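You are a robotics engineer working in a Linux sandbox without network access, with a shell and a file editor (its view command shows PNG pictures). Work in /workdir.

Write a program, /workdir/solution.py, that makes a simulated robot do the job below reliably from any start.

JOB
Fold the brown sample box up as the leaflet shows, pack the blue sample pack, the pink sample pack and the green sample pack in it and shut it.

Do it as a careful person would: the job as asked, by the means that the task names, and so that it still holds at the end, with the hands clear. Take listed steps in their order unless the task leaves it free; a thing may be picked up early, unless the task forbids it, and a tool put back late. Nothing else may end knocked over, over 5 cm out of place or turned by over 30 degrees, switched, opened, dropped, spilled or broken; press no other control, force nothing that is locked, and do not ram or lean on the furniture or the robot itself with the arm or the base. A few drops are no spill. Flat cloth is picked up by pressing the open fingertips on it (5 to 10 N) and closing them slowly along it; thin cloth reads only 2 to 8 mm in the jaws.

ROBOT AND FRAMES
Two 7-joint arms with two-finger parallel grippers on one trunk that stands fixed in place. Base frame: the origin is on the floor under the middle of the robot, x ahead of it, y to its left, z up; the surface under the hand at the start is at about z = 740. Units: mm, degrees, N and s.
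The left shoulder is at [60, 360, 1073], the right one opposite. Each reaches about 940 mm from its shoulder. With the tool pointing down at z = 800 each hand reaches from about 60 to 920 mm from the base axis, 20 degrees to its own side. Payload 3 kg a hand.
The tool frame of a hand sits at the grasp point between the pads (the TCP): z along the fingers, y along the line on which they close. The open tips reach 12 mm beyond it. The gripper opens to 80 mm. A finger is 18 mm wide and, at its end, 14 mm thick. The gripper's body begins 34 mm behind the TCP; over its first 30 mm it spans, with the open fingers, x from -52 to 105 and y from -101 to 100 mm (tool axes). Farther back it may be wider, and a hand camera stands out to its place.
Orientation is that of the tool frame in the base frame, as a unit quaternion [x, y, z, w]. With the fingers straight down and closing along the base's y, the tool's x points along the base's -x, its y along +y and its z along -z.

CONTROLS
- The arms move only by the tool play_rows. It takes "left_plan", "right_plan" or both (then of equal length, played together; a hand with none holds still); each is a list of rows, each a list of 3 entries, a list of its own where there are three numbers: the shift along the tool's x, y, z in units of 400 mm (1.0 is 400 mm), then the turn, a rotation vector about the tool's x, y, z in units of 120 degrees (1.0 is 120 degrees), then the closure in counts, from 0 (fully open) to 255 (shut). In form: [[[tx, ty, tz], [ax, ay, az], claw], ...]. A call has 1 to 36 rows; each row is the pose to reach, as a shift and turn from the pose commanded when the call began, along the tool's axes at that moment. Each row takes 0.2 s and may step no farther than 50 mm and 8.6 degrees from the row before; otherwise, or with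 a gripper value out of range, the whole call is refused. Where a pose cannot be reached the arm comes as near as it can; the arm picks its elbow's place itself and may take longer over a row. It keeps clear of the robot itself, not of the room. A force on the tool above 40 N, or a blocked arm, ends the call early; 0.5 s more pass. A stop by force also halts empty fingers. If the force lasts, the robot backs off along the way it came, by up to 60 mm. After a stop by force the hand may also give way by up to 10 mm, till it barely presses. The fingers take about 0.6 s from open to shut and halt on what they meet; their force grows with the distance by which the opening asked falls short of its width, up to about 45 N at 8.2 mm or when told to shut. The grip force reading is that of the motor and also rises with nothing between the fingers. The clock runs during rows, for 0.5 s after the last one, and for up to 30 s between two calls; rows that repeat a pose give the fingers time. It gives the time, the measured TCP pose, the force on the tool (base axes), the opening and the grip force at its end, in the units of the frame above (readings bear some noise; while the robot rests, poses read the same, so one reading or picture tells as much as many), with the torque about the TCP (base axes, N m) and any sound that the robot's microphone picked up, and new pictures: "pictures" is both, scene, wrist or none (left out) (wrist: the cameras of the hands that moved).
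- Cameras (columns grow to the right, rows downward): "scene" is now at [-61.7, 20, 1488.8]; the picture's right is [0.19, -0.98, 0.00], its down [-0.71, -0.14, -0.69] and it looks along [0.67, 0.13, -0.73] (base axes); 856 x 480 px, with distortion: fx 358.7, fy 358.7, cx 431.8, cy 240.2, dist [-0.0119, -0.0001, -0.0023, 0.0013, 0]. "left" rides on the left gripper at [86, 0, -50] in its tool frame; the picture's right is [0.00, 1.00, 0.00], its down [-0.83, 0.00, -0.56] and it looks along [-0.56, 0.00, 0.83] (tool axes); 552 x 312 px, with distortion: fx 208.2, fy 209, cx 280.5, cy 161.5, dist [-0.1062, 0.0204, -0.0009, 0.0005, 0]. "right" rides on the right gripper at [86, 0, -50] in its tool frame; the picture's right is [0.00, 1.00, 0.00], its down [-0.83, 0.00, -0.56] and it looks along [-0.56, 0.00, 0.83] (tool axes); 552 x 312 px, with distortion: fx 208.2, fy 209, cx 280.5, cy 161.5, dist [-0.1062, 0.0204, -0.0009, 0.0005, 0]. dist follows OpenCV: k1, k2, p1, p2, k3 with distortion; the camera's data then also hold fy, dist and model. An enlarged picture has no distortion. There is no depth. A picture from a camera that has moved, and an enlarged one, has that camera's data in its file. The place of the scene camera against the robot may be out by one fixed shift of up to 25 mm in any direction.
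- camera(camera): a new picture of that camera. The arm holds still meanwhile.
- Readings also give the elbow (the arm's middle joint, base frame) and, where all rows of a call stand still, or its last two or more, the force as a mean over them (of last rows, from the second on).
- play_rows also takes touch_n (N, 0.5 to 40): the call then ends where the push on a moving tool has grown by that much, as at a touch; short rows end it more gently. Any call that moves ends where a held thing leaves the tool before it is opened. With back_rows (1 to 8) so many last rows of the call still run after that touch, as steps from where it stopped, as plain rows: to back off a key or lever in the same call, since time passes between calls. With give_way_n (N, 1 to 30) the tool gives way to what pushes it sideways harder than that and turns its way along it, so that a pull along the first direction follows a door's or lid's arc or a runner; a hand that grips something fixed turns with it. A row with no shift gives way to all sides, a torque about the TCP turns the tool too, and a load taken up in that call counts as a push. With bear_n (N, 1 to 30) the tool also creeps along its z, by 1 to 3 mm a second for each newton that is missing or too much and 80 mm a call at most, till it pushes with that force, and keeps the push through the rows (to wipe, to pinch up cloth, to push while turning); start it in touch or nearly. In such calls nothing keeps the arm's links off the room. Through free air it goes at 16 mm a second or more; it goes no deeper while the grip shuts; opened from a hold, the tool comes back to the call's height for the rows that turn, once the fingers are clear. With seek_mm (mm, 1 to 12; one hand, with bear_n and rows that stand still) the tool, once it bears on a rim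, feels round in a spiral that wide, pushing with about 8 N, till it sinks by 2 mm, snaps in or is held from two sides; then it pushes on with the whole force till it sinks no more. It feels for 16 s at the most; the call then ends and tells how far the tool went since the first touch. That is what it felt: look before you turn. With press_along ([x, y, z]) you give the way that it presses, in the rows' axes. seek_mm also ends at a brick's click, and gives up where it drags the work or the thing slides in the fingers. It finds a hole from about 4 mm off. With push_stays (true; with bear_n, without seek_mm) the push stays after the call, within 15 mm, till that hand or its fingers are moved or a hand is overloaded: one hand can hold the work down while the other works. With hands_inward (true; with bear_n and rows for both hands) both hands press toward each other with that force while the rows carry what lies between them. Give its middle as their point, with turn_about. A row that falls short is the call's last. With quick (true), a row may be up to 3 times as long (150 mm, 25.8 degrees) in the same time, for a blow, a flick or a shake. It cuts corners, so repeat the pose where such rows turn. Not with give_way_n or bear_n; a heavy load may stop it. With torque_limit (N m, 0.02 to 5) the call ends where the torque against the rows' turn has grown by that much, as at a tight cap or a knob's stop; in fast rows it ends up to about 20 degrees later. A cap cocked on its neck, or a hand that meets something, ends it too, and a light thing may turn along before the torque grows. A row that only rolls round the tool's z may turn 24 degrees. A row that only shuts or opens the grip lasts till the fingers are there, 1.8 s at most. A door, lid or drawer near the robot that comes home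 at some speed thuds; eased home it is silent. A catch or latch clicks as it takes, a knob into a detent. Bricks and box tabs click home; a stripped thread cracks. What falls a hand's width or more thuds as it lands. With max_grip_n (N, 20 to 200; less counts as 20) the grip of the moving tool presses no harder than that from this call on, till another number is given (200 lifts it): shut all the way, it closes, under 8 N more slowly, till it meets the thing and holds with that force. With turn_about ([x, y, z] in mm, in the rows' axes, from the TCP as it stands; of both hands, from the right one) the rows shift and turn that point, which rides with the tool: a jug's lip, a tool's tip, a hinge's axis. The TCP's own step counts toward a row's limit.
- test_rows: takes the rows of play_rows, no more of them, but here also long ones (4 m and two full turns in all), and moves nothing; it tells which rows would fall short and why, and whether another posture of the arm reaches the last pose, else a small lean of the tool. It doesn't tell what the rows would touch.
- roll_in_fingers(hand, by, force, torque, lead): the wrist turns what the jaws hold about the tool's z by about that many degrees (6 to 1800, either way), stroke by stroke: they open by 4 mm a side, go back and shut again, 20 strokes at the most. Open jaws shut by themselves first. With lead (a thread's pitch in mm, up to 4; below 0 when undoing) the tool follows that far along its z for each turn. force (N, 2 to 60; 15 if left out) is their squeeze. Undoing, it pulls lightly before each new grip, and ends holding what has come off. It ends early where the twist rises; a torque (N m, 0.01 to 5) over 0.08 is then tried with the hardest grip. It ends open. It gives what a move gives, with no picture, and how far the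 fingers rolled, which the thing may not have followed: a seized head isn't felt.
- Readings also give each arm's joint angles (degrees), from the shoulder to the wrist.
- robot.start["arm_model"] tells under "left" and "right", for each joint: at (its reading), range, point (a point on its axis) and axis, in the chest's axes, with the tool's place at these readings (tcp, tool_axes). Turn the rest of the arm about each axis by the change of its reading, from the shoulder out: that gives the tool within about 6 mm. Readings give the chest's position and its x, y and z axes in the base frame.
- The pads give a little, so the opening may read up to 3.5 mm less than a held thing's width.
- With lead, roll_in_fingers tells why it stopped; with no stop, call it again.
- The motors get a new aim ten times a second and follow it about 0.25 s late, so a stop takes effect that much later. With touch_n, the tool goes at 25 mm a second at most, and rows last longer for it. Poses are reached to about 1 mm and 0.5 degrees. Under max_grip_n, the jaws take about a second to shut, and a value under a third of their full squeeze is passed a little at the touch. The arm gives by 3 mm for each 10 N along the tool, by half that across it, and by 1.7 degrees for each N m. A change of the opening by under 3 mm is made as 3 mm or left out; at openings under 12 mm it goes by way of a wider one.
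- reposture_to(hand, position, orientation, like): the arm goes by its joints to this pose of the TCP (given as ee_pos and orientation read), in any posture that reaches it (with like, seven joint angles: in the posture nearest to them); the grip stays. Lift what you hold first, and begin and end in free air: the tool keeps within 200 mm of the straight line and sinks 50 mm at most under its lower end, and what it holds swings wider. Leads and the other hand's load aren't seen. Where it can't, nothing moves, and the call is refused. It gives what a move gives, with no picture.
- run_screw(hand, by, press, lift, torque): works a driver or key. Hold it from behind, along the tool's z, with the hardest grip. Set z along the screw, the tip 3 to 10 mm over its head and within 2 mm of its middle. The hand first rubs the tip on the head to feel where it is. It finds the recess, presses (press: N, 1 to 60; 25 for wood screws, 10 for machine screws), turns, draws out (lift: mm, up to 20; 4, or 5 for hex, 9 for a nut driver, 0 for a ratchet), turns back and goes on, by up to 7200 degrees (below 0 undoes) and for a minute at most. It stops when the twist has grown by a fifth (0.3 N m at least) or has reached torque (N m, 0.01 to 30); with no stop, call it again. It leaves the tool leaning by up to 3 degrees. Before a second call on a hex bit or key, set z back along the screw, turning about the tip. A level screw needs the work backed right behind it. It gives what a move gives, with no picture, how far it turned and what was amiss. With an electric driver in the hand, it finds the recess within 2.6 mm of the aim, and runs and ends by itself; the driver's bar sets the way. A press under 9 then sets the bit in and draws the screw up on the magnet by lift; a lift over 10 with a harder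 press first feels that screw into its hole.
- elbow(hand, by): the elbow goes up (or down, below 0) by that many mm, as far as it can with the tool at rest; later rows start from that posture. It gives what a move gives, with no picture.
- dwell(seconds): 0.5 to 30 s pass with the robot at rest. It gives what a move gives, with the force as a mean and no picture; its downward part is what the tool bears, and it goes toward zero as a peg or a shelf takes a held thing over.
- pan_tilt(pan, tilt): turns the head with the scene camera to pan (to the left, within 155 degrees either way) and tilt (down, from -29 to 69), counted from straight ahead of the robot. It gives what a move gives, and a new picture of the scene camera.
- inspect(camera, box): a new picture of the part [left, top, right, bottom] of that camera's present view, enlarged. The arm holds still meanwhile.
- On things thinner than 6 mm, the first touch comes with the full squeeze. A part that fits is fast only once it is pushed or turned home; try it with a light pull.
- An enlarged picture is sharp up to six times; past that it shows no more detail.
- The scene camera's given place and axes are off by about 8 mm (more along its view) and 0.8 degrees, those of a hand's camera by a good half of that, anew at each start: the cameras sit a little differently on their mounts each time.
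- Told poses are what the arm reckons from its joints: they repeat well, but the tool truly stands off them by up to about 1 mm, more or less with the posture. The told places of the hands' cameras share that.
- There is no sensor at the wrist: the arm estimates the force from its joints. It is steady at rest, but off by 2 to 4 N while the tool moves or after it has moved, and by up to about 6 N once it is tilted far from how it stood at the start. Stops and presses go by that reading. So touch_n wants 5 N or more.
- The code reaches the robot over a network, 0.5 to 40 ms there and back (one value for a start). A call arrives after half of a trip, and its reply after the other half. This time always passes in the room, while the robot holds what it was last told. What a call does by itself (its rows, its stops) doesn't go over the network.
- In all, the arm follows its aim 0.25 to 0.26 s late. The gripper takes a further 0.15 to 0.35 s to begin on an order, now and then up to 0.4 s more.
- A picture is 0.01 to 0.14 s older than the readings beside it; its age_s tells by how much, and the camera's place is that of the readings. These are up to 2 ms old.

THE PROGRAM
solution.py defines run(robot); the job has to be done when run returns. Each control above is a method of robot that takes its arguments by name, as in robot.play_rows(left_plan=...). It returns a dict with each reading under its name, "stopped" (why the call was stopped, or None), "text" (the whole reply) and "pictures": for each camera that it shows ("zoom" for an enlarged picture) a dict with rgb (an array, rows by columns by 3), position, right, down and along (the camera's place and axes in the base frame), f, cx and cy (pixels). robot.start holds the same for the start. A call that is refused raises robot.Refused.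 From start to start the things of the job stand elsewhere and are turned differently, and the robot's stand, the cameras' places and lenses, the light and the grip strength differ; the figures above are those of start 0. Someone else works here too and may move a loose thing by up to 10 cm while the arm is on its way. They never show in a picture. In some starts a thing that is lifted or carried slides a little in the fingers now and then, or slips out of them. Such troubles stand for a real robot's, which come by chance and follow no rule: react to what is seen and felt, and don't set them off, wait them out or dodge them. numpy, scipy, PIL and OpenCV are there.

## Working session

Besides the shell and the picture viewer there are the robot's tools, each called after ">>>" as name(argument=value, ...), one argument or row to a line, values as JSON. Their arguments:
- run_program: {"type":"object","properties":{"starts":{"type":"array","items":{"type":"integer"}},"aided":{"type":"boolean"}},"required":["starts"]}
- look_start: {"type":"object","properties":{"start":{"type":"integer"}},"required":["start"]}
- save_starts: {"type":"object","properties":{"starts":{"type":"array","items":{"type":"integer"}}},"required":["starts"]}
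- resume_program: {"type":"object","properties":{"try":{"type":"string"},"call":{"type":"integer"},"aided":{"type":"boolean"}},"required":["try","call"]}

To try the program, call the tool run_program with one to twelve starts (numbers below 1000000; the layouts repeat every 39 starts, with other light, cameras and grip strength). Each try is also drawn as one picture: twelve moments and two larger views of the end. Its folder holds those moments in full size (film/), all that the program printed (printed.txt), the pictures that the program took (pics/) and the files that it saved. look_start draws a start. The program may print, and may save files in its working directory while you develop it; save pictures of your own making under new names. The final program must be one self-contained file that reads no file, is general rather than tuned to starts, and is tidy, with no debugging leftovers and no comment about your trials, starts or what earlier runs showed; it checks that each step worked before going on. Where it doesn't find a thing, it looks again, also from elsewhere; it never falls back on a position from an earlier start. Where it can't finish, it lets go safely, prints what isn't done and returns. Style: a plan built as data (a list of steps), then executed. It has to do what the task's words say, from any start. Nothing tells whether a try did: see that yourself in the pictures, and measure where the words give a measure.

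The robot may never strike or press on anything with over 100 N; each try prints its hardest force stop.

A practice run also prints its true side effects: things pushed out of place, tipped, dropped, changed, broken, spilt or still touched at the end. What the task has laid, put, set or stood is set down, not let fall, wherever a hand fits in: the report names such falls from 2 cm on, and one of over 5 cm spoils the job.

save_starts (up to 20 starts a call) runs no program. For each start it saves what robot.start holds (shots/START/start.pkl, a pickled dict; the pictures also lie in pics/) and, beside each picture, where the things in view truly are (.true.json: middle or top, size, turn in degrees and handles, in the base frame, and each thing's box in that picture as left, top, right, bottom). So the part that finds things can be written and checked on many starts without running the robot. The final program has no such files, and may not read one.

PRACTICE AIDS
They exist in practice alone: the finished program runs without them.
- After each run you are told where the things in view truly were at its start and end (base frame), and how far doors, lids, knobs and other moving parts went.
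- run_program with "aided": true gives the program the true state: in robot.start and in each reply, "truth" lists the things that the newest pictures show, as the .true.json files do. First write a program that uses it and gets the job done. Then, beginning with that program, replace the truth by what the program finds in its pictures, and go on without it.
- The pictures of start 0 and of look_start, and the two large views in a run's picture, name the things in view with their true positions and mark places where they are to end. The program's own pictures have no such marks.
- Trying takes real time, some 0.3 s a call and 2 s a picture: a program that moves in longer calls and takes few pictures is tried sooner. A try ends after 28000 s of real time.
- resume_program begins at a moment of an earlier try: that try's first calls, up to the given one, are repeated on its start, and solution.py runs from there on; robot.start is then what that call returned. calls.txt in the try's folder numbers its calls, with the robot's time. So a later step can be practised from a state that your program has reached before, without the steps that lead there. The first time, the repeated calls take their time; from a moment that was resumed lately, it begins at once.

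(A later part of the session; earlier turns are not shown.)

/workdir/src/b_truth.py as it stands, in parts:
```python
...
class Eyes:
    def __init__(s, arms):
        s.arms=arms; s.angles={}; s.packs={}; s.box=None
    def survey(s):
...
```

```bash
cd /workdir; cat src/c_job.py
```

```text
# ------------------------------------------------------------------------- poses at the box

def pressing(box, spot, camera, lean=(0, 0), angle=0, height=CARD):
    """Shut fingers standing on the card at spot, the hand leaning toward lean by angle."""
    c, s = heading(angle)
    R = axes(-UP * c - vec(*lean, 0) * s, vec(*camera, 0))
    corners = np.array([R @ vec(a * HALF_PAD, b * FINGER, TIP) for a in (-1, 1) for b in (-1, 1)])
    lowest = corners[corners[:, 2] < corners[:, 2].min() + 0.5].mean(0)
    return Pose(box.to_base(vec(*spot, height) - lowest), box.R @ R, 0)


def across(box, point, lean, gap, camera, x=0):
    """Jaws that close in the box's y-z plane, their tips round point (y, z), leaning to the lid's end."""
    c, s = heading(lean)
    return box.tool(vec(x, *point), vec(0, -s, -c), vec(camera, 0, 0), gap)


def poking(box, point, lean, camera, corner):
    """Shut fingers with one long edge of their tips (corner: 1 front, -1 back) at point (y, z)."""
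    c, s = heading(lean)
    front = vec(0, -c, s)
    return box.tool(vec(0, *point) - front * corner * HALF_PAD, vec(0, -s, -c), front * camera)


def on_lid(wall, lid, along, out=CARD / 2):
    """(y, z) on the lid's outer face, for these angles of the back wall and the lid."""
    return (vec(END_Y, CARD / 2) + WALL * heading(wall) + along * heading(wall + lid)
            + out * heading(wall + lid - 90))


def on_flap(lid, flap, along, out=CARD / 2):
    return on_lid(90, lid, LID, 0) + along * heading(90 + lid + flap) + out * heading(lid + flap)


def on_inner_wall(wall, roll, along):
    """(y, z) on the inner wall's outer face, its two upper creases being bent by roll each."""
    reach = (WALL * heading(wall) + WALL_TOP * heading(wall + roll) + along * heading(wall + 2 * roll)
             + CARD / 2 * heading(wall + 2 * roll - 90))
    return vec(-END_Y - reach[0], CARD / 2 + reach[1])


# A panel that is swung up by the lifter while the other hand holds the card down at spot, leaning
# away by slant.  The lifter cants toward side so that one corner of its tips leads, and leans
# outward as the panel rises (lean: angles of the panel, leans at them).
Crease = namedtuple('Crease', 'lifter hinge outward length side cant bite lean spot away slant')
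NEAR_LEAN, FAR_LEAN = ((40, 90), (0, 20)), ((70, 130), (0, 12))
LEFTWARD, RIGHTWARD = (0, -1), (0, 1)
CREASES = {
    'near wing': Crease('left', (WING_X, 188), (1, 0), WING, LEFTWARD, 12, 7, NEAR_LEAN, (-45, 265), RIGHTWARD, 12),
    'far wing': Crease('right', (-WING_X, 250), (-1, 0), WING, RIGHTWARD, 12, 7, FAR_LEAN, (35, 170), LEFTWARD, 12),
    'flap': Crease('right', (0, END_Y + WALL + LID), (0, 1), FLAP, (1, 0), 0, 7, ((40, 90), (0, 15)),
                   (0, 170), LEFTWARD, 12),
    'front wall': Crease('left', (0, -END_Y), (0, -1), WALL + WALL_TOP + INNER_WALL, (1, 0), 12, 8, NEAR_LEAN,
                         (0, 35), RIGHTWARD, 0),
}


def facing_side(box):
    return 1 if box.R[0, 0] < 0 else -1


def side_crease(box, side):
    """How a side wall is raised where the blank lies, with each hand keeping to its own side."""
    facing, outward = side == facing_side(box), box.R[:, 0] * side
    lifter = 'left' if outward[1] > (-0.05 if facing else 0.05) else 'right'
    left = np.sign(box.R[1, 1])
    own = left if lifter == 'left' else -left
    shift = left * np.clip(reach('left', box.origin) - 700, 0, 35)
    spot = (-35 * side, shift - 20 * own)
    slant = np.clip((reach(other(lifter), box.to_base((*spot, 0))) - 735) / 2.8, 12, 30)
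    return Crease(lifter, (side * SIDE_X, shift + 20 * own), (side, 0), WALL, (0, own), 12, 8,
                  NEAR_LEAN if facing else FAR_LEAN, spot, (0, -own), slant)


def holding(box, crease):
    camera = np.negative(crease.outward) if crease.slant else (-1, 0)
    return pressing(box, crease.spot, camera, crease.away, crease.slant)


def within_reach(hand, pose):
    """Goes by the wrist, which stands about 205 mm behind the TCP."""
    return reach(hand, pose.p - pose.R[:, 2] * 205) < 770


class Swing:
    """Poses of a fingertip's corner in the plane in which a panel swings about its crease."""

    def __init__(self, box, crease):
        self.box, self.crease = box, crease
        self.hinge, self.out = vec(*crease.hinge, CARD / 2), vec(*crease.outward, 0)

    def at(self, point, lean=0):
        R = axes(-UP, self.out)
        side = np.sign(R[:, 1] @ vec(*self.crease.side, 0))
        R = turn(np.cross(UP, self.out), lean) @ R @ turn(UP, side * 20) @ turn((1, 0, 0), side * self.crease.cant)
        corner = self.hinge + self.out * point[0] + UP * point[1]
        return Pose(self.box.to_base(corner - R @ vec(-HALF_PAD, side * FINGER, TIP)), self.box.R @ R, 0)

    def under(self, angle, short=0):
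        """The point of the panel's outer face that lies short of its free edge by so much."""
        return (self.crease.length - short) * heading(angle) + CARD / 2 * heading(angle - 90)

    def pushing(self, angle, bite):
        lean, depth = np.interp(angle, *self.crease.lean), 13
        if angle > 90 - lean:
            return self.at(self.under(angle, depth) + bite * heading(angle + 90), lean)
        point = self.under(angle) - vec(bite, 0) - depth * heading(90 - lean)
        return self.at((point[0], max(point[1], 1.5)), lean)


def other(hand):
    return 'right' if hand == 'left' else 'left'


# ---------------------------------------------------------------------------------- the job

class Job:
    def __init__(self, robot):
        self.arms = Arms(robot)
        self.eyes = Eyes(self.arms)
        self.station = None       # where the box is worked on

    # ---- common moves

    def approach(self, goals, height=110):
        """Brings the hands to the box and makes sure that it still is where it was seen."""
        self.arms.travel(goals, height)
        if not self.eyes.box_in_place():
            raise Trouble('the box has been moved')

    def hold_down(self, hand, pose, force):
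        free = self.arms.force(hand)
        self.arms.go(hand, pose.raised(-force / 3), step=4)
        self.arms.bear(hand, force, free)

    # ---- making room

    def choose_station(self):
        edge = self.eyes.edge
        self.station = Frame(np.clip(570, edge + 80, edge + 190), min(-40, self.eyes.left - 345), 180)

    def blank_route(self):
        """Places of the blank on its way; one that lies the wrong way round swings over the front edge."""
        box, route = self.eyes.box, []
        if abs(wrap(box.yaw - 180)) > 75:
            yaws = sweep(wrap(box.yaw), 180, 90)
            route = [Frame(self.eyes.edge + 125, min(box.y, -200), yaw) for yaw in yaws]
        return route + [self.station]

    def work_zone(self):
        outline = [(s * x, y, 0) for s in (-1, 1) for x, y in ((140, -137), (90, -184), (140, 265), (80, 322))]
        stops = [self.eyes.box] + self.blank_route()
        points = [a.toward(b, k).to_base(outline) for a, b in zip(stops, stops[1:]) for k in np.linspace(0, 1, 6)]
        points.append(self.station.to_base([(40, -205, 0), (-40, -205, 0), (155, -145, 0), (-155, -145, 0)]))
        return cv2.convexHull(np.concatenate(points)[:, :2].astype(np.float32))

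    def packs_in_the_way(self):
        zone = self.work_zone()
        return [c for c, pack in self.eyes.packs.items() if clearance(footprint(pack), zone) < 8]

    def free_spot(self, colour):
        """The nearest place for this pack outside the work zone where all packs can still be gripped."""
        pack, zone, edge, left = self.eyes.packs[colour], self.work_zone(), self.eyes.edge, self.eyes.left
        others = [p for c, p in self.eyes.packs.items() if c != colour]
        best, lowest = None, np.inf
        for yaw in (0, 90):
            for x in np.arange(edge + 45, edge + 350, 15):
                for y in np.arange(self.station.y + 170, left - 40, 12):
                    spot = Frame(x, y, yaw)
                    cost = np.linalg.norm(spot.origin - pack.origin) + 80 * (yaw == 0)
                    if (cost < lowest and reach('left', spot.origin) < 750 and clearance(footprint(spot), zone) > 14
                            and all(room_to_grip(spot, p) > 6 and room_to_grip(p, spot) > 6 for p in others)):
                        best, lowest = spot, cost
        if best is None:
            raise Trouble(f'there is no free place for the {colour} pack')
        return best

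    def clear_packs(self):
        for _ in COLOURS:
            in_the_way = self.packs_in_the_way()
            if in_the_way:
                colour = min(in_the_way, key=lambda c: reach('left', self.eyes.packs[c].origin))
                self.draw_into_reach(colour)
                spot = self.free_spot(colour)
                self.pick(colour)
                self.put(colour, spot, 0, PACK[2] + 8)
                self.arms.park()
                self.eyes.find_packs()

    def first_side_in_reach(self):
        box = self.eyes.box
        crease = side_crease(box, facing_side(box))
        return (within_reach(other(crease.lifter), holding(box, crease))
                and within_reach(crease.lifter, Swing(box, crease).at((crease.length, 0)))
                and within_reach(crease.lifter, Swing(box, crease).pushing(142, 2)))

    def drag_blank(self):
        """Shut fingers press lightly on the flat blank and take it along, though not all the way."""
        arms, box = self.arms, self.eyes.box
        way = unit(vec(max(self.station.x, self.eyes.edge + 150), self.station.y, TABLE) - box.origin)
        start = pressing(Frame(*(box.origin - way * 25)[:2], 0), (0, 0), RIGHT_OF_ROBOT)
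        self.approach({'right': start.raised(8)})
        self.hold_down('right', start, 5)
        arms.go('right', arms.aim['right'].moved(way * 105), step=3, bear_n=5)
        arms.go('right', start.moved(way * 105).raised(25), step=8)

    def slide_box(self, route):
        """Takes the box by a raised side wall and slides it along the route."""
        def pinch(place, gap):
            wall = vec(side * heading(angle)[0], 0, heading(angle)[1])
            return place.tool(vec(side * SIDE_X, 0, CARD / 2) + wall * 26, -wall, vec(0, camera, 0), gap)

        arms, place = self.arms, self.eyes.box
        side = max((1, -1), key=lambda s: self.eyes.angles[panel(s, 'side')] + 10 * s)
        angle, camera = self.eyes.angles[panel(side, 'side')], 0
        for goal in route:
            best = np.sign(place.toward(goal, 0.5).R[:2, 1] @ RIGHT_OF_ROBOT)
            if best != camera:
                if camera:
                    arms.grip('right', 30)
                    arms.go('right', arms.aim['right'].raised(40))
                come = arms.travel if camera else self.approach
                camera = best
                come({'right': pinch(place, 30).raised(40)}, 80)
                arms.go('right', pinch(place, 30), step=15)
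                arms.grip('right', 0)
            arms.go('right', *[pinch(place.toward(goal, s), 0).raised(1) for s in np.linspace(0, 1, 15)[1:]], step=15)
            place = goal
        arms.grip('right', 30)
        arms.go('right', arms.aim['right'].raised(50))

    # ---- folding

    def raise_edge(self, swing, holder, hold, top):
        """Holds the card down, catches the panel's cut edge with a fingertip's corner and lifts it."""
        arms, crease = self.arms, swing.crease
        lifter, start = crease.lifter, crease.length + 5
        self.approach({holder: hold.raised(6), lifter: swing.at((start, 4))})
        free = arms.force(holder)
        arms.move({holder: [hold.raised(-8)], lifter: [swing.at((start, -4))]}, step=4)
        arms.bear(holder, 24, free)
        # The finger has come to rest on the table, unless it is over the edge: it slides along just touching.
        level = arms.measured(lifter).p[2] - arms.aim[lifter].p[2] - 4 + CARD / 2
        swing.hinge[2] += level if level > -1 else 1.5
        landed, low = swing.at((start, -CARD / 2)).p[2], -CARD / 2 - 0.7
        arms.go(lifter, *[swing.at((start - way, low)) for way in (0, 2, 4, 6)])
        low -= np.clip(arms.measured(lifter).p[2] - landed - 0.3, 0, 1.5)
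        arms.go(lifter, swing.at((crease.length - crease.bite, low)), step=2)
        arms.go(lifter, *[swing.at(swing.under(a, crease.bite) + vec(0, low + CARD / 2 + min(a / 3, 2)))
                          for a in sweep(3, top, 3)])

    def crease(self, name, top, dwell=4):
        """Bends a panel over to the angle top, from where it springs back part of the way."""
        arms, box, angle = self.arms, self.eyes.box, self.eyes.angles[name]
        crease = CREASES.get(name) or side_crease(box, 1 if name == 'near side' else -1)
        lifter, holder, swing, hold = crease.lifter, other(crease.lifter), Swing(box, crease), holding(box, crease)
        first = max(15, angle - 12)
        if angle < 18:
            self.raise_edge(swing, holder, hold, 60)
            height = swing.under(first)[1]
            arms.go(lifter, swing.at(swing.under(45) + vec(10, 4)), swing.at((crease.length + 8, height)),
                    swing.at((crease.length + 5, 1.5)), step=10)
        else:
            self.approach({holder: hold.raised(6), lifter: swing.pushing(first, -6)})
            self.hold_down(holder, hold, 22)
        arms.go(lifter, *[swing.pushing(a, np.interp(a, (60, 120), (6, 2))) for a in sweep(first, top, 5)])
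        arms.wait(dwell)
        back = [swing.pushing(a, 0) for a in np.linspace(top, top * 0.5, 6)]
        arms.move({lifter: back + [back[-1].raised(50)], holder: [arms.aim[holder]] * 6 + [hold.raised(70)]})

    def fold_ears(self, end, enough):
        """Pinches each ear of the front (end -1) or back (1) and rolls it in about its crease."""
        def pinch(side, angle, gap, up=0):
            c, s = heading(self.eyes.angles[panel(side, 'side')] + 3)
            wall, inward = vec(side * c, 0, s), vec(-side * s, 0, c)
            ear = vec(0, end, 0) * heading(angle)[0] + inward * heading(angle)[1]
            return box.tool(vec(side * SIDE_X, end * EAR_Y, CARD / 2) + wall * (26 + up) + ear * 30, -wall, ear, gap)

        arms, box, hand = self.arms, self.eyes.box, 'left' if end < 0 else 'right'
        hold = pressing(box, (0, 190 if end < 0 else -160), (0, -end))
        ears = {side: self.eyes.angles[panel(side, 'front ear' if end < 0 else 'back ear')] for side in (-1, 1)}
        for k, side in enumerate(side for side in ears if ears[side] < enough):
            start = ears[side]
            if k == 0:
                self.approach({other(hand): hold.raised(6), hand: pinch(side, start, 30, 35)})
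                self.hold_down(other(hand), hold, 20)
                arms.go(hand, pinch(side, start, 30), step=15)
            else:
                arms.travel({hand: pinch(side, start, 30)}, 90)
            arms.grip(hand, 0)
            arms.go(hand, *[pinch(side, a, 0) for a in sweep(start, 150, 7.9)[1:]])
            arms.wait(4)
            arms.go(hand, *[pinch(side, a, 0) for a in sweep(150, 90, 7.9)[1:]])
< truncated lines 294-315 >
...60, 70, 10)])
        arms.move({'left': [hold.raised(80)], 'right': [arms.aim['right'].raised(60)]})

    def lift_front_wall(self):
        arms, box = self.arms, self.eyes.box
        swing, hold = Swing(box, CREASES['front wall']), holding(box, CREASES['front wall'])
        self.raise_edge(swing, 'right', hold, 66)
        arms.go('left', arms.aim['left'].moved(box.R @ vec(0, -75, 5)), step=15)
        arms.go('right', hold.raised(80))

    def roll_front_wall(self):
        """One finger raises the front wall and rolls the inner wall over; the palm seats its tabs."""
        def jaws(point, lean, at, gap=35):
            """at: how far point lies from the middle of the jaws toward the finger that leads."""
            return across(box, point - at * heading(lean), -lean, gap, 1, x=-45)

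        def side_grip(gap, down=0):
            c, s = heading(86)
            wall = vec(c, 0, s)
            return box.tool(vec(SIDE_X, 50, CARD / 2) + wall * (24 - down),
                            -wall * heading(15)[0] - vec(0, heading(15)[1], 0), vec(0, 1, 0), gap)

        arms, box = self.arms, self.eyes.box
        outside, inside, trailing = FINGER + 17.5, 17.5, -17.5
        start = min(self.eyes.angles['front wall'], 60)
        first = jaws(on_inner_wall(start, 0, INNER_WALL) + vec(-14, -12), 0, outside)
        self.approach({'right': side_grip(30).raised(40), 'left': first.raised(50)}, 150)
        arms.move({'right': [side_grip(30)], 'left': [first]}, step=15)
        arms.grip('right', 0)
        arms.go('right', side_grip(0, 3))
        path = [jaws(on_inner_wall(a, 0, INNER_WALL) - vec(0, 12), 0, outside) for a in sweep(start, 60, 10)]
        path += [jaws(on_inner_wall(wall, roll, 37), lean, outside) for wall, roll, lean in (
            (68, 3, 5), (78, 5, 10), (91, 7, 20), (92, 12, 20), (92, 17, 20), (92, 22, 20), (92, 27, 20), (92, 33, 20))]
        path += [jaws(on_inner_wall(91, roll, 25), 20, inside) for roll in (38, 43, 47)]
        path += [jaws(vec(-83.5, z), lean, trailing) for z, lean in ((34, 16), (30, 11), (25, 5), (20, 0))]
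        arms.go('left', *path, step=8)
        arms.go('left', *[jaws(vec(-83.5, 17), 0, -11, 22)] * 3, step=4)
        arms.go('left', *[jaws(vec(-77.5, 15), 0, 0, 13)] * 4, step=4)
        clicks, free = arms.clicks, arms.force('left')
        arms.go('left', jaws(vec(-77.8, 0), 0, 0, 13), step=3)
        for _ in range(4):
            arms.bear('left', 27, free)
            arms.grip('left', 0, max_grip_n=20)
            arms.bear('left', 30, free)
            arms.grip('left', 15)
            if arms.clicks >= clicks + 2:
                break
        arms.go('left', jaws(vec(-77.8, 3), 0, 0, 15), step=3)
        arms.grip('left', 40, max_grip_n=200)
        arms.go('left', jaws(vec(-77.8, 70), 0, 0, 40), step=15)
        arms.grip('right', 30)
        arms.go('right', arms.aim['right'].moved(box.R @ vec(0, 40, 70)))

    def seat_front_wall(self):
        arms, box = self.arms, self.eyes.box
        top = across(box, (-EAR_Y, WALL + CARD), 0, 0, 1, x=-10)
        self.approach({'left': top.raised(10)})
        self.hold_down('left', top, 27)
        arms.go('left', top.raised(25), step=5)

    def raise_back_wall(self):
        """The tray is tipped a little, so that a finger gets under the lid and swings it up."""
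        def pinch(tip, gap, up=0):
            point = vec(-END_Y, 0) + 3.4 * heading(tip) + (28 + up) * heading(tip + 90)
            return across(box, point, -tip, gap, -1)

        def push(angle):
            return poking(box, on_lid(angle, 0, 135), 40, 1, 1)

        arms, box = self.arms, self.eyes.box
        self.approach({'left': pinch(0, 30).raised(40), 'right': poking(box, (335, 16), 40, 1, 1)})
        arms.go('left', pinch(0, 30), step=15)
        arms.grip('left', 0)
        arms.go('left', pinch(10, 0, 1))
        arms.go('right', poking(box, (262, 16), 40, 1, 1), step=10)
        arms.go('left', pinch(0, 0))
        arms.go('right', *[push(a) for a in sweep(8, 95, 6.5)], step=20)
        arms.wait(3)
        arms.go('right', *[push(a) for a in sweep(90, 30, 12)], poking(box, (350, 110), 40, 1, 1), step=30)
        arms.grip('left', 30)
        arms.go('left', pinch(0, 30, 60))

    # ---- packing

    def draw_into_reach(self, colour):
        """A pack too far away for an upright hand is pulled nearer by a leaning fingertip."""
        arms, pack = self.arms, self.eyes.packs[colour]
        if reach('left', pack.origin) < 775:
            return
        way = unit(SHOULDER['left'] - pack.origin[:2])
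        touch = pressing(Frame(pack.x, pack.y, 0), (0, 0), -way, way, 35, PACK[2])
        arms.travel({'left': touch.raised(15)})
        if not arms.feel('left', touch.raised(-4), 5):
            raise Trouble(f'the {colour} pack is not where it was seen')
        arms.go('left', arms.aim['left'].moved(vec(*way, 0) * (reach('left', pack.origin) - 745)), step=12)
        arms.go('left', arms.aim['left'].raised(30), step=10)
        arms.park()
        self.eyes.find_packs()

    def pick(self, colour):
        arms, pack = self.arms, self.eyes.packs[colour]
        self.draw_into_reach(colour)
        for k in range(4):
            arms.travel({'left': grasp(pack, 60).raised(70)}, 110 if k == 0 else 60)
            last, pack = pack, self.eyes.pack_below('left', colour)
            if np.linalg.norm(pack.origin - last.origin) < 15:
                break
        room = min(room_to_grip(pack, p) for c, p in self.eyes.packs.items() if c != colour)
        pose = grasp(pack, np.clip(56 + 2 * (room - 3), 46, 62)).raised(pack.z - PACK[2] / 2)
        arms.go('left', pose.raised(50), pose.raised(18), step=20)
        if arms.feel('left', pose, 8):
            raise Trouble(f'the fingers met something beside the {colour} pack')
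        arms.grip('left', 0, max_grip_n=25)
        self.check_grip(colour)

    def check_grip(self, colour):
        if abs(self.arms.width('left') - PACK[1]) > 6:
            raise Trouble(f'the {colour} pack is not in the fingers')

    def put(self, colour, place, floor, over):
        """Carries the held pack at the height over and sets it down on the height floor."""
        arms, pose = self.arms, grasp(place, 0).raised(floor)
        arms.travel({'left': pose.raised(over - floor)}, over + GRIP_HEIGHT + TIP)
        self.check_grip(colour)
        held = self.eyes.pack_in_hand('left', colour)
        along = pose.R[:, 0] * (pose.R[:, 0] @ (held.origin - arms.measured('left').p))
        pose = pose.moved(-along)
        arms.go('left', pose.raised(over - floor))
        arms.feel('left', pose.raised(-2), 7)
        height = (arms.measured('left').p - pose.p)[2]
        if height > 14:
            arms.go('left', pose.raised(over - floor), step=15)
            raise Trouble(f'the {colour} pack met something on its way down')
        arms.grip('left', PACK[1] + 6, max_grip_n=200)
        arms.go('left', arms.aim['left'].raised(25), step=8)
        arms.go('left', arms.aim['left'].raised(45))

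    def pack(self, colour, x):
        self.pick(colour)
        box = self.eyes.box
        self.put(colour, Frame(*box.to_base((x, 4, 0))[:2], box.yaw + 90), CARD, WALL + 14)

    def push_packs_over(self):
        """Slides the first two packs toward the far side, which leaves room for the third."""
        def finger(x):
            return box.tool(vec(x + FINGER, y, 9), -UP, vec(0, -1, 0))

        box = self.eyes.box
        x, y, _ = box.to_local(self.eyes.packs['pink'].origin)
        self.approach({'left': finger(x + PACK[1] / 2 + 7).raised(55)})
        if self.arms.feel('left', finger(x + PACK[1] / 2 + 7), 8):
            raise Trouble('the fingers met something beside the pink pack')
        self.arms.go('left', finger(4), step=6)
        self.arms.go('left', finger(9), finger(9).raised(70), step=20)

    # ---- shutting

    def shut_lid(self):
        """The right hand swings the lid over while the left one guides the flap in."""
        def push(wall, lid, lean, along):
            return poking(box, on_lid(wall, lid, along), lean, -1, 1 if wall + lid < 180 - lean else -1)

        def straddle(lid, gap=60):
            """One finger behind the back wall, the other one on the lid."""
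            behind = vec(END_Y + 1, 39)
            offset, along = on_lid(90, lid, 0) - behind, heading(90 + lid)
            reach_on = -offset @ along + np.sqrt((offset @ along) ** 2 - offset @ offset + gap ** 2)
            chord = offset + reach_on * along
            return across(box, behind + chord / 2, np.degrees(np.arctan2(chord[1], -chord[0])), gap, -1)

        def guide(lid, flap, out=CARD / 2):
            return poking(box, on_flap(lid, flap, 23, out), -20, 1, -1)

        arms, box, wall = self.arms, self.eyes.box, self.eyes.angles['back wall']
        hold = poking(box, (-83, 51), -40, 1, -0.6)
        self.approach({'left': hold.raised(8), 'right': push(wall - 18, 0, 40, 135)}, 220)
        self.hold_down('left', hold.raised(1), 10)
        arms.go('right', *[push(a, 0, 40, 130) for a in sweep(wall - 8, 90, 10)],
                *[push(90, lid, 45, along) for lid, along in ((10, 120), (20, 110), (30, 100), (45, 85))], step=25)
        arms.go('right', across(box, on_lid(90, 45, 75), 45, 0, -1))
        arms.go('right', *[across(box, on_lid(90, 48, along), 42, 60, -1) for along in (70, 60, 50, 40, 30, 22)],
                straddle(50), step=10)
        arms.go('left', hold.raised(10), poking(box, (-130, 75), -40, 1, -1), poking(box, (-130, 190), -20, 1, -1))
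        arms.go('left', guide(50, 55, 20), guide(50, 62), step=20)
        course = ((55, 75), (62, 88), (68, 99), (74, 100), (79, 99))
        arms.move({'left': [guide(*c) for c in course], 'right': [straddle(c[0]) for c in course]}, step=6)
        arms.go('left', poking(box, (-120, 90), -20, 1, -1))
        arms.go('right', *[straddle(lid) for lid in (85, 90, 95, 99)], step=4)
        arms.park('left')
        off = straddle(92)
        arms.go('right', off.moved(-off.R[:, 2] * 8), off.moved(-off.R[:, 2] * 80), step=8)

    # ---- checks

    def folded(self, least, *names):
        return all(self.eyes.angles[name] >= least for name in names)

    def in_box(self, colour):
        x, y, _ = self.eyes.box.to_local(self.eyes.packs[colour].origin)
        return abs(x) < 66 and abs(y - 3) < 22 and self.eyes.packs[colour].z < 18


RIGHT_OF_ROBOT = (0, -1)
GRIP_HEIGHT = 6.5    # of the fingertips over the underside of a gripped pack


def panel(side, name):
    return ('near ' if side > 0 else 'far ') + name


def reach(hand, point):
    return np.linalg.norm(point[:2] - SHOULDER[hand])


def footprint(pack, length=PACK[0], width=PACK[1]):
    """Points round a rectangle that lies on the pack's middle."""
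    ring = [(a * length / 2, b * width / 2, 0) for a in np.linspace(-1, 1, 7) for b in (-1, 0, 1) if 1 in (abs(a), abs(b))]
    return pack.to_base(ring)[:, :2]


def clearance(points, polygon):
    return -max(cv2.pointPolygonTest(polygon, (float(x), float(y)), True) for x, y in points)


def room_to_grip(pack, neighbour):
    """The least distance between the neighbour and the pack or the jaws, open to 56 mm, round it."""
    taken = np.concatenate([footprint(pack), footprint(pack, 2 * HALF_PAD, 56 + 2 * FINGER)])
    return clearance(taken, cv2.convexHull(footprint(neighbour).astype(np.float32)))


def grasp(pack, gap):
    camera = 1 if wrap(pack.yaw - 80, 360) ** 2 < 90 ** 2 else -1
    return pack.tool(vec(0, 0, GRIP_HEIGHT), -UP, vec(camera, 0, 0), gap)


# --------------------------------------------------------------------------------- the plan

# A step is done when its check holds; act(attempt) is tried until then, at most tries times.
Step = namedtuple('Step', 'what act check tries', defaults=[3])


def make_plan(job):
    eyes = job.eyes

    def crease(name, top, least, more=8, dwell=4):
        return Step(f'fold the {name} up', lambda k: job.crease(name, min(top + more * k * (eyes.angles[name] > 40), 172), dwell),
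                    partial(job.folded, least, name), 4)

    def pack(colour, x):
        return Step(f'pack the {colour} pack', lambda k: job.pack(colour, x), partial(job.in_box, colour), 5)

    def safe_place():
        return Frame(max(job.station.x, eyes.edge + 115), job.station.y, 180)

    return [
        Step('clear the packs off the work place', lambda k: job.clear_packs(), lambda: not job.packs_in_the_way(), 4),
        Step('bring the blank within reach', lambda k: job.drag_blank(), job.first_side_in_reach, 6),
        crease(panel(facing_side(eyes.box), 'side'), 142, 72),
        Step('lay the blank square', lambda k: job.slide_box(job.blank_route()), lambda: eyes.box.near(job.station, 10, 2.5)),
        crease(panel(-facing_side(eyes.box), 'side'), 142, 72),
        Step('fold the front ears in', lambda k: job.fold_ears(-1, 68), partial(job.folded, 68, 'near front ear', 'far front ear')),
        Step('fold the back ears in', lambda k: job.fold_ears(1, 60), partial(job.folded, 60, 'near back ear', 'far back ear')),
        Step('lift the front wall', lambda k: job.lift_front_wall(), partial(job.folded, 15, 'front wall'), 4),
        Step('roll the inner wall over', lambda k: job.roll_front_wall(), partial(job.folded, 80, 'front wall')),
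        Step('click the tabs in', lambda k: job.seat_front_wall(), lambda: job.arms.clicks >= 2, 2),
        Step('press the back ears in', lambda k: job.press_back_ears(88), partial(job.folded, 88, 'near back ear', 'far back ear')),
        crease('near wing', 160, 86, 6),
        crease('far wing', 156, 86, 6),
        crease('flap', 102, 45, 6, 0.5),
        Step('set the tray well on the table', lambda k: job.slide_box([safe_place()]), lambda: eyes.box.near(safe_place(), 15, 4)),
        Step('raise the back wall', lambda k: job.raise_back_wall(), partial(job.folded, 25, 'back wall')),
        pack('blue', -36),
        pack('pink', 26),
        Step('make room for the green pack', lambda k: job.push_packs_over(),
             lambda: eyes.box.to_local(eyes.packs['pink'].origin)[0] < -11),
        pack('green', 40),
        Step('shut the lid', lambda k: job.shut_lid(), lambda: job.folded(82, 'back wall', 'lid')),
    ]


def carry_out(job, step):
    for attempt in range(step.tries):
        if step.check():
            return True
        try:
            step.act(attempt)
            job.arms.park()
        except Trouble as trouble:
            print(f'{step.what}: {trouble}')
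            job.arms.let_go()
        job.eyes.look()
    return step.check()


def run(robot):
    job = Job(robot)
    plan = []
    try:
        for hand in HANDS:
            job.arms.settle(hand)
        job.eyes.survey()
        job.choose_station()
        plan = make_plan(job)
        while plan and carry_out(job, plan[0]):
            plan.pop(0)
    except Trouble as trouble:
        print(trouble)
    if plan:
        print('Not done:', '; '.join(step.what for step in plan))
```

```bash
cd /workdir; sed -n 290,320p src/c_job.py; ls runs | tail -5; cat runs/058*/log.txt | cut -c1-200; tail -20 runs/058*/calls.txt
```

```text
            arms.grip(hand, 0)
            arms.go(hand, *[pinch(side, a, 0) for a in sweep(start, 150, 7.9)[1:]])
            arms.wait(4)
            arms.go(hand, *[pinch(side, a, 0) for a in sweep(150, 90, 7.9)[1:]])
            arms.go(hand, *[pinch(side, 90, 20)] * 3, pinch(side, 90, 20, 50))
        arms.go(other(hand), hold.raised(70))

    def press_back_ears(self, enough):
        """Pushes the back ears further in, so that they stay clear of the back wall."""
        def push(side, angle, off=0):
            c, s = heading(angle)
            point = (vec(side * SIDE_X, EAR_Y) + 40 * vec(-side * s, c) + (CARD / 2 + off) * vec(side * c, s)
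                     + vec(-side * FINGER, HALF_PAD))
            return box.tool(vec(*point, 25), -UP, vec(0, 1, 0))

        arms, box = self.arms, self.eyes.box
        hold = pressing(box, (0, -55), (0, -1), (0, -1), 10)
        ears = {side: self.eyes.angles[panel(side, 'back ear')] for side in (-1, 1)}
        for k, side in enumerate(side for side in ears if ears[side] < enough):
            start = push(side, ears[side], 10)
            if k == 0:
                self.approach({'left': hold.raised(6), 'right': start.raised(35)})
                self.hold_down('left', hold, 20)
            arms.travel({'right': start}, 80)
            arms.go('right', *[push(side, a) for a in sweep(ears[side], 163, 5)])
            arms.go('right', *[push(side, a) for a in sweep(160, 70, 10)])
        arms.move({'left': [hold.raised(80)], 'right': [arms.aim['right'].raised(60)]})

    def lift_front_wall(self):
        arms, box = self.arms, self.eyes.box
        swing, hold = Swing(box, CREASES['front wall']), holding(box, CREASES['front wall'])
055_start30
056_start30
057_start30
058_start30
059_start30
edge 340 left 452 station 530 -40 box(572,-144,167)   b(225,-369,9,-72) p(107,-294,9,7) g(-25,-342,9,-80)
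6 t10 clear the packs off the work place 
      7 L[107.6 -294.3 88.3] f[0.6 -0.9 0.8] w60 box(572,-144,167) 
      10 L[107.0 -294.2 35.9] f[-1.8 -0.4 -1.4] w63 box(572,-144,167) 
      11 L[107.2 -294.2 17.6] f[-1.3 -0.2 -0.5] w63 box(572,-144,167) 
      12 L[107.4 -294.4 17.9] f[-1.0 -0.6 -0.2] w40 box(572,-144,167) 
      13 L[121.7 -363.5 44.3] f[-0.3 2.2 0.3] w40 box(572,-144,167) 
      16 L[121.6 -363.6 44.1] f[-0.2 2.3 -0.1] w40 box(572,-144,167) 
      17 L[121.7 -362.8 17.7] f[-0.0 0.6 -0.1] w40 box(572,-144,167) 
      18 L[121.8 -363.2 17.7] f[0.4 0.1 -0.5] w46 box(572,-144,167) 
      19 L[122.2 -363.7 43.3] f[1.2 -0.2 0.3] w46 box(572,-144,167) 
      20 L[121.9 -363.1 87.8] f[0.3 0.2 0.3] w46 box(572,-144,167) 
      21 L[244.6 -604.5 189.9] f[-1.3 1.2 -1.9] w46 box(572,-144,167) 
      24 L[-24.4 -341.5 88.3] f[0.9 1.6 -0.8] w60 box(572,-144,167) 
      27 L[-24.2 -342.8 36.1] f[0.5 1.1 -0.7] w63 box(572,-144,167) 
      28 L[-24.4 -342.1 18.3] f[0.7 1.7 -1.1] w63 box(572,-144,167) 
      29 L[-24.4 -342.1 18.0] f[0.8 1.7 -1.1] w40 box(572,-144,167) 
      30 L[-34.7 -350.5 44.4] f[1.1 -0.7 -0.3] w40 box(572,-144,167) 
      33 L[-34.8 -350.6 44.3] f[1.0 -0.6 -0.4] w40 box(572,-144,167) 
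      34 L[-35.2 -350.3 17.9] f[1.5 1.0 2.9] w40 box(572,-144,167) 
      35 L[-35.4 -350.1 16.0] f[0.8 -0.1 -0.4] w46 box(572,-144,167) 
      36 L[-35.1 -350.9 41.2] f[1.8 1.0 -1.2] w46 box(572,-144,167) 
      37 L[-35.1 -350.9 86.2] f[0.9 0.0 -0.8] w46 box(572,-144,167) 
      38 L[244.4 -604.6 190.1] f[1.8 0.3 -0.7] w46 box(572,-144,167) 
    ok box(572,-144,167)   b(225,-369,9,-72) p(120,-365,9,-77) g(-33,-349,9,-77) 
    ok box(572,-144,167)   
41 t51 fold the near side up 
    ok box(574,-145,167) NS78  
57 t85 lay the blank square 
    ok box(530,-40,180) NS78  
68 t100 fold the far side up 
    ok box(529,-42,179) NS78 FS78  
84 t135 fold the front ears in 
    ok box(529,-42,179) NS78 FS78 NFE80 FFE80  
107 t181 fold the back ears in 
    ok box(529,-42,179) NS79 FS79 NFE80 FFE80 NBE80 FBE80  
131 t228 lift the front wall 
      132 L[-7.8 -201.3 19.7] f[0.7 1.0 -0.7] w0 R[-0.2 34.8 20.0] f[0.2 1.1 1.3] w0 box(529,-42,179) NS79 FS79 NFE80 FFE80 NBE80 FBE80
      135 L[-7.6 -200.5 14.4] f[1.5 -0.1 5.6] w0 R[-0.0 35.2 15.1] f[4.6 6.8 23.6] w0 box(529,-42,179) NS79 FS79 NFE80 FFE80 NBE80 FBE80
      136 R[-0.0 35.1 15.1] f[4.4 6.6 23.9] w0 box(529,-42,179) NS79 FS79 NFE80 FFE80 NBE80 FBE80
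      137 L[-7.5 -195.4 14.6] f[0.5 -1.8 2.5] w0 box(529,-42,179) NS79 FS79 NFE80 FFE80 NBE80 FBE80
      138 L[-7.5 -192.9 14.4] f[4.4 -13.4 6.1] w0 box(530,-42,179) NS79 FS79 NFE80 FFE80 NBE80 FBE80
      139 L[-7.7 -134.1 104.0] f[-1.5 -2.9 3.9] w0 box(530,-42,179) NS79 FS78 NFE80 FFE80 NBE80 FBE80 FW52 WT14 IW13
      140 L[-7.7 -207.9 107.7] f[0.6 -0.2 -0.3] w0 box(530,-42,179) NS79 FS78 NFE80 FFE80 NBE80 FBE80 FW21
      141 R[-0.0 35.6 93.9] f[-0.8 1.8 -0.1] w0 box(530,-42,179) NS79 FS78 NFE80 FFE80 NBE80 FBE80 FW21
      142 L[68.3 -540.8 189.8] f[-0.4 -0.3 -0.7] w0 R[51.6 458.7 190.3] f[0.2 1.7 0.4] w0 box(530,-42,179) NS79 FS78 NFE80 FFE80 NBE80 FBE80 FW21
    ok box(530,-42,179) NS79 FS78 NFE80 FFE80 NBE80 FBE80 FW21  
144 t248 roll the inner wall over 
      145 L[-45.1 -222.3 86.2] f[0.2 0.6 -0.2] w35 R[94.3 53.4 76.8] f[0.5 0.6 -0.4] w30 box(530,-42,179) NS79 FS78 NFE80 FFE80 NBE80 FBE80 FW21
      148 L[-45.5 -222.4 37.1] f[1.2 1.9 2.7] w35 R[93.6 52.8 36.9] f[-0.1 1.1 -2.0] w30 box(530,-42,179) NS79 FS78 NFE80 FFE80 NBE80 FBE80 FW21
      149 R[93.3 52.7 37.3] f[-0.4 0.4 -1.5] w3 box(531,-43,179) NS86 FS78 NFE80 FFE80 NBE80 FBE80 FW21
      150 R[93.4 52.7 37.3] f[0.4 1.5 6.7] w3 box(531,-43,179) NS86 FS78 NFE80 FFE80 NBE80 FBE80 FW21
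      151 L[-46.3 -67.9 48.4] f[-0.1 0.1 5.5] w35 box(532,-44,178) NS86 FS87 NFE95 FFE94 NBE80 FBE80 FW91 WT63 IW56
      152 L[-45.5 -64.3 33.2] f[-0.1 1.0 4.8] w35 box(532,-44,178) NS86 FS87 NFE89 FFE89 NBE80 FBE80 FW88 WT63 IW79
      153 L[-44.8 -71.5 29.5] f[2.8 1.2 4.2] w23 box(530,-42,179) NS87 FS87 NFE90 FFE90 NBE80 FBE80 FW89 WT62 IW97
      154 L[-44.3 -76.6 27.7] f[3.3 4.8 1.6] w14 box(530,-42,179) NS88 FS88 NFE90 FFE90 NBE80 FBE80 FW90 WT64 IW108
      155 R[92.9 51.6 37.1] f[1.0 1.0 -1.4] w30 box(531,-41,179) NS88 FS88 NFE90 FFE90 NBE80 FBE80 FW90 WT64 IW109
      156 R[94.6 93.1 103.1] f[-2.0 0.6 -2.5] w30 box(531,-40,179) NS88 FS88 NFE90 FFE90 NBE80 FBE80 FW90 WT64 IW109
      157 L[-46.0 -77.2 19.0] f[2.5 -1.9 13.9] w14 box(531,-41,179) NS88 FS88 NFE90 FFE90 NBE79 FBE80 FW90 WT66 IW107
      158 L[-46.1 -76.9 18.5] f[5.6 -2.8 23.8] w15 box(531,-41,179) NS88 FS88 NFE90 FFE90 NBE79 FBE80 FW90 WT71 IW103
      159 L[-46.1 -76.9 18.5] f[6.5 -3.6 26.1] w15 box(531,-41,179) NS88 FS88 NFE90 FFE90 NBE79 FBE80 FW90 WT71 IW103
      160 L[-46.1 -77.0 18.6] f[0.9 0.7 7.9] w14 box(531,-41,179) NS88 FS88 NFE90 FFE90 NBE79 FBE80 FW90 WT71 IW103
      161 L[-46.7 -76.6 19.8] f[-0.1 1.8 2.3] w40 box(531,-35,179) NS87 FS87 NFE89 FFE89 NBE79 FBE80 FW88 WT59 IW91
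      162 L[-45.4 -77.4 82.1] f[0.7 0.2 -2.4] w42 box(531,-27,180,t4) NS86 FS86 NFE89 FFE89 NBE79 FBE80 FW86 WT49 IW87
      163 L[69.1 -541.3 190.3] f[-1.1 0.4 2.0] w40 R[51.9 458.6 190.3] f[0.5 1.1 -1.7] w30 box(402,459,140,t15) NS88 FS88 NFE90 FFE90 NBE79 FBE79 FW90 WT59 IW114 BW3 L3
    ok box(402,459,140,t15) NS88 FS88 NFE90 FFE90 NBE79 FBE79 FW90 WT59 IW114 BW3 L3  
165 t283 click the tabs in 
   ! 166 stopped in row 1 (left hand): the held thing left the tool; the commanded pose is now the measured one
   TROUBLE the box has been moved
176 t296 click the tabs in #2 <- box(396,486,110,t25) NS88 FS88 NFE91 FFE91 NBE79 FBE79 FW90 WT59 IW108 BW-12 L-26
   TROUBLE the box has been moved
    FAILED box(395,489,107,t33) NS86 FS86 NFE89 FFE89 NBE79 FBE79 FW88 WT51 IW100 L-46  
end 185
166 283.8 s play_rows
167 287.5 s play_rows
168 287.5 s camera
169 287.6 s inspect
170 289.2 s play_rows
171 290.1 s play_rows
172 291.4 s play_rows
173 295.0 s play_rows
174 295.8 s reposture_to
175 295.8 s camera
176 295.9 s inspect
177 298.4 s play_rows
178 298.4 s camera
179 298.5 s inspect
180 300.1 s play_rows
181 301.0 s play_rows
182 302.4 s play_rows
183 304.3 s play_rows
184 304.3 s camera
185 304.4 s inspect
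```

```bash
cd /workdir; python3 - <<'E'
s=open('src/b_truth.py').read()
s=s.replace("s.arms=arms; s.angles={}; s.packs={}; s.box=None","s.arms=arms; s.angles=__import__('collections').defaultdict(float,SEED); s.packs={}; s.box=None")
open('src/b_truth.py','w').write(s)
s=open('mk').read()
s=s.replace('UNTIL=None"','UNTIL=None; SEED={}"')
open('mk','w').write(s)
E
./mk b_truth "VERBOSE=('pack','inner wall','tabs','back ears in','wing','flap','back wall','lid','tray'); FROM=['roll the inner']; SEED={'front wall':21,'near side':79,'far side':78}; UNTIL='press the back'"
```

```text
(no output)
```

>>> resume_program(
  try="058_start30",
  call=144,
  aided=true,
)

```text
start 30: the program ran to its end; ended at 310 s after 50 calls; force stops 1, the hardest at 44 N; side effects: none; picture: runs/060_start30/film.png
truly, at the start (base frame, mm): brown sample box middle [572.0, -144.0, 741.0], turned 167.0 degrees; blue sample pack middle [436.0, 266.0, 749.0], turned 95.0 degrees; brown sample box inside top [572.0, -146.0, 743.0], turned 167.0 degrees; pink sample pack middle [534.0, 167.0, 749.0], turned -6.0 degrees; green sample pack middle [673.0, 184.0, 749.0], turned -93.0 degrees; brown sample box right side middle [459.0, -119.0, 741.0], turned to 0.0 degrees (shut 90.0, open 0.0); brown sample box back wall middle [549.0, -248.0, 741.0], turned to -0.0 degrees (shut 90.0, open 0.0); brown sample box right back ear middle [436.0, -221.0, 741.0], turned to 0.0 degrees (shut 90.0, open 0.0); brown sample box front wall middle [596.0, -41.0, 741.0], turned to -0.0 degrees (shut 90.0, open 0.0); brown sample box right front ear middle [483.0, -14.0, 741.0], turned to -0.0 degrees (shut 90.0, open 0.0); brown sample box left side middle [685.0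, -170.0, 741.0], turned to 0.0 degrees (shut 90.0, open 0.0); brown sample box wall top middle [602.0, -15.0, 741.0], turned to -0.0 degrees (shut 90.0, open 0.0); brown sample box left back ear middle [662.0, -273.0, 741.0], turned to 0.0 degrees (shut 90.0, open 0.0); brown sample box lid middle [527.0, -346.0, 741.0], turned to 0.0 degrees (shut 90.0, open 0.0); brown sample box right lid wing middle [423.0, -325.0, 741.0], turned to 0.0 degrees (shut 90.0, open 0.0); brown sample box inner wall middle [608.0, 12.0, 741.0], turned to 0.0 degrees (shut 90.0, open 0.0)
truly, at the end (base frame, mm): brown sample box middle [587.0, 605.0, 59.0], turned -83.0 degrees; blue sample pack middle [436.0, 266.0, 749.0], turned 95.0 degrees; brown sample box inside top [586.0, 605.0, 57.0], turned -83.0 degrees; pink sample pack middle [537.0, 239.0, 749.0], turned 90.0 degrees; green sample pack middle [683.0, 189.0, 749.0], turned -90.0 degrees
truly, parts that move: brown sample box right side turns from 90 (shut) to 0 (open) degrees: 0 at the start, 0 to 88.1 on the way, 87.4 at the end; brown sample box back wall turns from 90 (shut) to 0 (open) degrees: -0 at the start, -12.3 to 9.8 on the way, -2.3 at the end; brown sample box right back ear turns from 90 (shut) to 0 (open) degrees: 0 at the start, 0 to 79.6 on the way, 78.7 at the end; brown sample box front wall turns from 90 (shut) to 0 (open) degrees: -0 at the start, -0 to 90.5 on the way, 85.9 at the end; brown sample box right front ear turns from 90 (shut) to 0 (open) degrees: -0 at the start, -0 to 94.8 on the way, 89.2 at the end; brown sample box left side turns from 90 (shut) to 0 (open) degrees: 0 at the start, 0 to 88.3 on the way, 87.4 at the end; brown sample box wall top turns from 90 (shut) to 0 (open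) degrees: -0 at the start, -0 to 70.7 on the way, 49.4 at the end; brown sample box left back ear turns from 90 (shut) to 0 (open) degrees: 0 at the start, 0 to 79.9 on the way, 79.2 at the end
roll the inner wall over: stopped in row 3 (left hand): the force on the tool passed its limit at 44 N (the readings are from after the stop); the commanded pose is now the measured one
click the tabs in: the box has been moved
click the tabs in: the box has been moved
Not done: click the tabs in; press the back ears in; fold the near wing up; fold the far wing up; fold the flap up; set the tray well on the table; raise the back wall; pack the blue pack; pack the pink pack; make room for the green pack; pack the green pack; shut the lid
```

```bash
cd /workdir; ./L 1 200
```

```text
== /workdir/runs/060_start30
edge 338 left 452 station 528 -40 box(530,-42,179) NBE80 FBE80  b(99,-306,9,-84) p(-2,-281,9,-89) g(-149,-234,9,-89)
6 t251 roll the inner wall over 
      7 L[-45.0 -222.2 86.4] f[0.2 1.2 -0.2] w35 R[94.7 53.2 76.5] f[0.9 0.6 -1.7] w30 box(530,-42,179) NS79 NFE80 FFE80 NBE80 FBE80 FW21
      10 L[-45.6 -223.3 35.6] f[0.7 1.5 -1.7] w35 R[93.3 53.2 36.1] f[-0.6 1.1 -1.5] w30 box(530,-42,179) NS79 NFE80 FFE80 NBE80 FBE80 FW21
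      11 R[93.6 53.0 36.9] f[-0.3 0.9 -1.2] w3 box(530,-42,179) NS86 NFE80 FFE80 NBE80 FBE80 FW21
      12 R[93.7 53.0 36.9] f[0.4 1.9 7.0] w3 box(530,-42,179) NS86 NFE80 FFE80 NBE80 FBE80 FW21
      13 L[-45.6 -67.2 48.7] f[1.4 -2.0 5.0] w35 box(532,-44,178) NS87 FS87 NFE95 FFE94 NBE80 FBE80 FW90 WT66 IW51
      14 L[-45.2 -64.7 33.5] f[-0.3 -0.1 3.8] w36 box(531,-43,178) NS87 FS87 NFE90 FFE90 NBE80 FBE80 FW88 WT67 IW75
   ! 15 stopped in row 4 (left hand): the held thing left the tool; the commanded pose is now the measured one
      15 L[-44.8 -72.4 29.5] f[0.4 0.3 1.2] w23 box(530,-42,179) NS87 FS87 NFE90 FFE90 NBE80 FBE80 FW88 WT63 IW97
      16 L[-45.3 -72.6 29.2] f[1.0 2.2 2.4] w23 box(530,-42,179) NS87 FS87 NFE90 FFE90 NBE80 FBE80 FW89 WT63 IW97
      17 L[-45.0 -77.1 27.5] f[-0.0 1.5 0.5] w14 box(530,-41,179) NS88 FS88 NFE90 FFE90 NBE80 FBE80 FW90 WT65 IW108
      18 L[-46.4 -77.8 18.7] f[1.4 -2.0 14.6] w14 box(529,-41,180) NS88 FS88 NFE90 FFE90 NBE80 FBE80 FW90 WT67 IW108
      19 L[-46.6 -77.7 18.3] f[5.5 -3.8 26.3] w14 box(529,-41,179) NS88 FS88 NFE90 FFE90 NBE80 FBE80 FW90 WT70 IW104
      20 L[-46.5 -77.8 18.3] f[5.1 -4.0 26.8] w13 box(529,-41,179) NS88 FS88 NFE90 FFE90 NBE80 FBE80 FW90 WT70 IW104
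      21 L[-46.7 -77.7 18.3] f[5.9 -4.4 29.1] w13 box(529,-41,179) NS88 FS88 NFE90 FFE90 NBE80 FBE80 FW90 WT70 IW104
      22 L[-46.7 -77.4 19.2] f[-0.4 2.1 1.5] w16 box(529,-41,179) NS88 FS88 NFE90 FFE90 NBE80 FBE80 FW90 WT65 IW108
   ! 23 stopped in row 3 (left hand): the force on the tool passed its limit at 44 N (the readings are from after the stop); the
      23 L[-48.3 -76.4 18.7] f[-0.6 1.5 2.9] w16 box(530,-41,179) NS88 FS88 NFE90 FFE90 NBE80 FBE80 FW89 WT71 IW102
   TROUBLE stopped in row 3 (left hand): the force on the tool passed its limit at 44 N (the readings are from after the stop); the commanded pose is now the measured one
      24 L[-48.3 -76.1 19.2] f[-1.1 2.2 0.8] w26 box(530,-41,179) NS88 FS88 NFE90 FFE90 NBE80 FBE80 FW89 WT67 IW98
      25 R[92.7 53.0 36.6] f[-1.1 0.7 -1.0] w13 box(530,-39,180) NS88 FS88 NFE90 FFE90 NBE80 FBE80 FW89 WT66 IW97
      26 R[95.3 65.5 84.6] f[-1.2 1.6 -1.4] w13 box(530,-37,180) NS87 FS87 NFE90 FFE90 NBE80 FBE80 FW89 WT64 IW96
      27 R[49.8 459.4 192.3] f[-0.4 1.4 -0.4] w13 box(530,-37,180) NS87 FS87 NFE90 FFE90 NBE80 FBE80 FW88 WT63 IW97
      28 L[-47.3 -77.0 68.1] f[-1.4 -0.3 -0.8] w26 box(529,-33,179,t8) NS87 FS87 NFE89 FFE89 NBE80 FBE80 FW88 WT62 IW96
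      29 L[70.7 -542.0 190.1] f[0.3 0.6 -0.4] w28 box(416,514,90,t44) NS87 FS87 NFE89 FFE89 NBE79 FBE79 FW88 WT57 IW94 BW-6 L-5
    ok box(417,514,90,t44) NS87 FS87 NFE89 FFE89 NBE79 FBE79 FW88 WT57 IW94 BW-5 L-4  
32 t294 click the tabs in 
      33 L[-10.0 -78.5 72.3] f[-3.1 1.5 -0.1] w14 box(425,531,89,t34) NS88 FS88 NFE90 FFE90 NBE79 FBE79 FW90 WT63 IW110 BW-12 L-9
   TROUBLE the box has been moved
      36 L[-24.4 -71.3 72.2] f[-2.0 1.1 0.7] w25 box(448,513,71,t54) NS88 FS88 NFE89 FFE89 NBE79 FBE79 FW88 WT54 IW99 L-10
      37 R[-1028.6 -83.8 192.1] f[0.2 -0.7 -0.5] w23 box(448,513,71,t54) NS88 FS88 NFE89 FFE89 NBE79 FBE79 FW88 WT54 IW98 L-10
      38 L[-24.4 -71.3 122.7] f[-1.4 0.2 -1.9] w25 box(453,511,70,t55) NS88 FS88 NFE89 FFE89 NBE79 FBE79 FW88 WT54 IW98 BW-3 L-10
      39 L[-29.3 -48.0 191.9] f[2.0 -4.5 0.5] w29 box(451,483,70,t68) NS87 FS87 NFE89 FFE89 NBE79 FBE79 FW88 WT50 IW101 BW10 L-10
41 t302 click the tabs in #2 <- box(451,483,70,t68) NS87 FS87 NFE89 FFE89 NBE79 FBE79 FW88 WT50 IW101 BW10 L-10
      42 L[-10.0 -79.0 73.0] f[-0.3 0.3 1.0] w13 box(459,474,67,t49) NS87 FS87 NFE90 FFE90 NBE79 FBE79 FW89 WT57 IW111 L-10
   TROUBLE the box has been moved
      45 L[-1.8 -68.7 72.4] f[0.3 -0.2 -0.1] w23 box(471,478,63,t42) NS87 FS87 NFE89 FFE89 NBE79 FBE79 FW86 WT49 IW89 BW-2 L-10
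      46 R[-892.0 -393.8 192.1] f[0.0 -0.3 -0.7] w33 box(471,478,63,t42) NS87 FS87 NFE89 FFE89 NBE79 FBE79 FW86 WT49 IW89 BW-2 L-10
   ! 47 heard: thud
      47 L[-1.5 -68.6 122.2] f[0.2 -0.1 -1.1] w22 box(585,568,290,t114) NS87 FS87 NFE89 FFE89 NBE79 FBE79 FW86 WT49 IW89 BW-2 L-10
   ! 48 heard: thud
      48 L[27.0 -0.4 189.8] f[0.6 1.0 -1.3] w22 box(587,605,277,t175) NS87 FS87 NFE89 FFE89 NBE79 FBE79 FW86 WT49 IW89 BW-2 L-10
    FAILED box(587,605,277,t175) NS87 FS87 NFE89 FFE89 NBE79 FBE79 FW86 WT49 IW89 BW-2 L-10  
end 50
```

```bash
cd /workdir; ls runs | tail -3; ls dev; grep -l "click" runs/*/printed.txt runs/*/log.txt 2>/dev/null | head -30
```

```text
058_start30
059_start30
060_start30
e1.py
e10.py
e11.py
e12.py
e13.py
e14.py
e15.py
e16.py
e17.py
e18.py
e19.py
e2.py
e20.py
e21.py
e22.py
e23.py
e24.py
e25.py
e26.py
e27.py
e28.py
e29.py
e3.py
e30.py
e31.py
e4.py
e5.py
e6.py
e7.py
e8.py
e9.py
lib0.py
lib1.py
lib2.py
t1.py
runs/053_start30/printed.txt
runs/058_start30/printed.txt
runs/060_start30/printed.txt
runs/037_start30/log.txt
runs/058_start30/log.txt
runs/060_start30/log.txt
```

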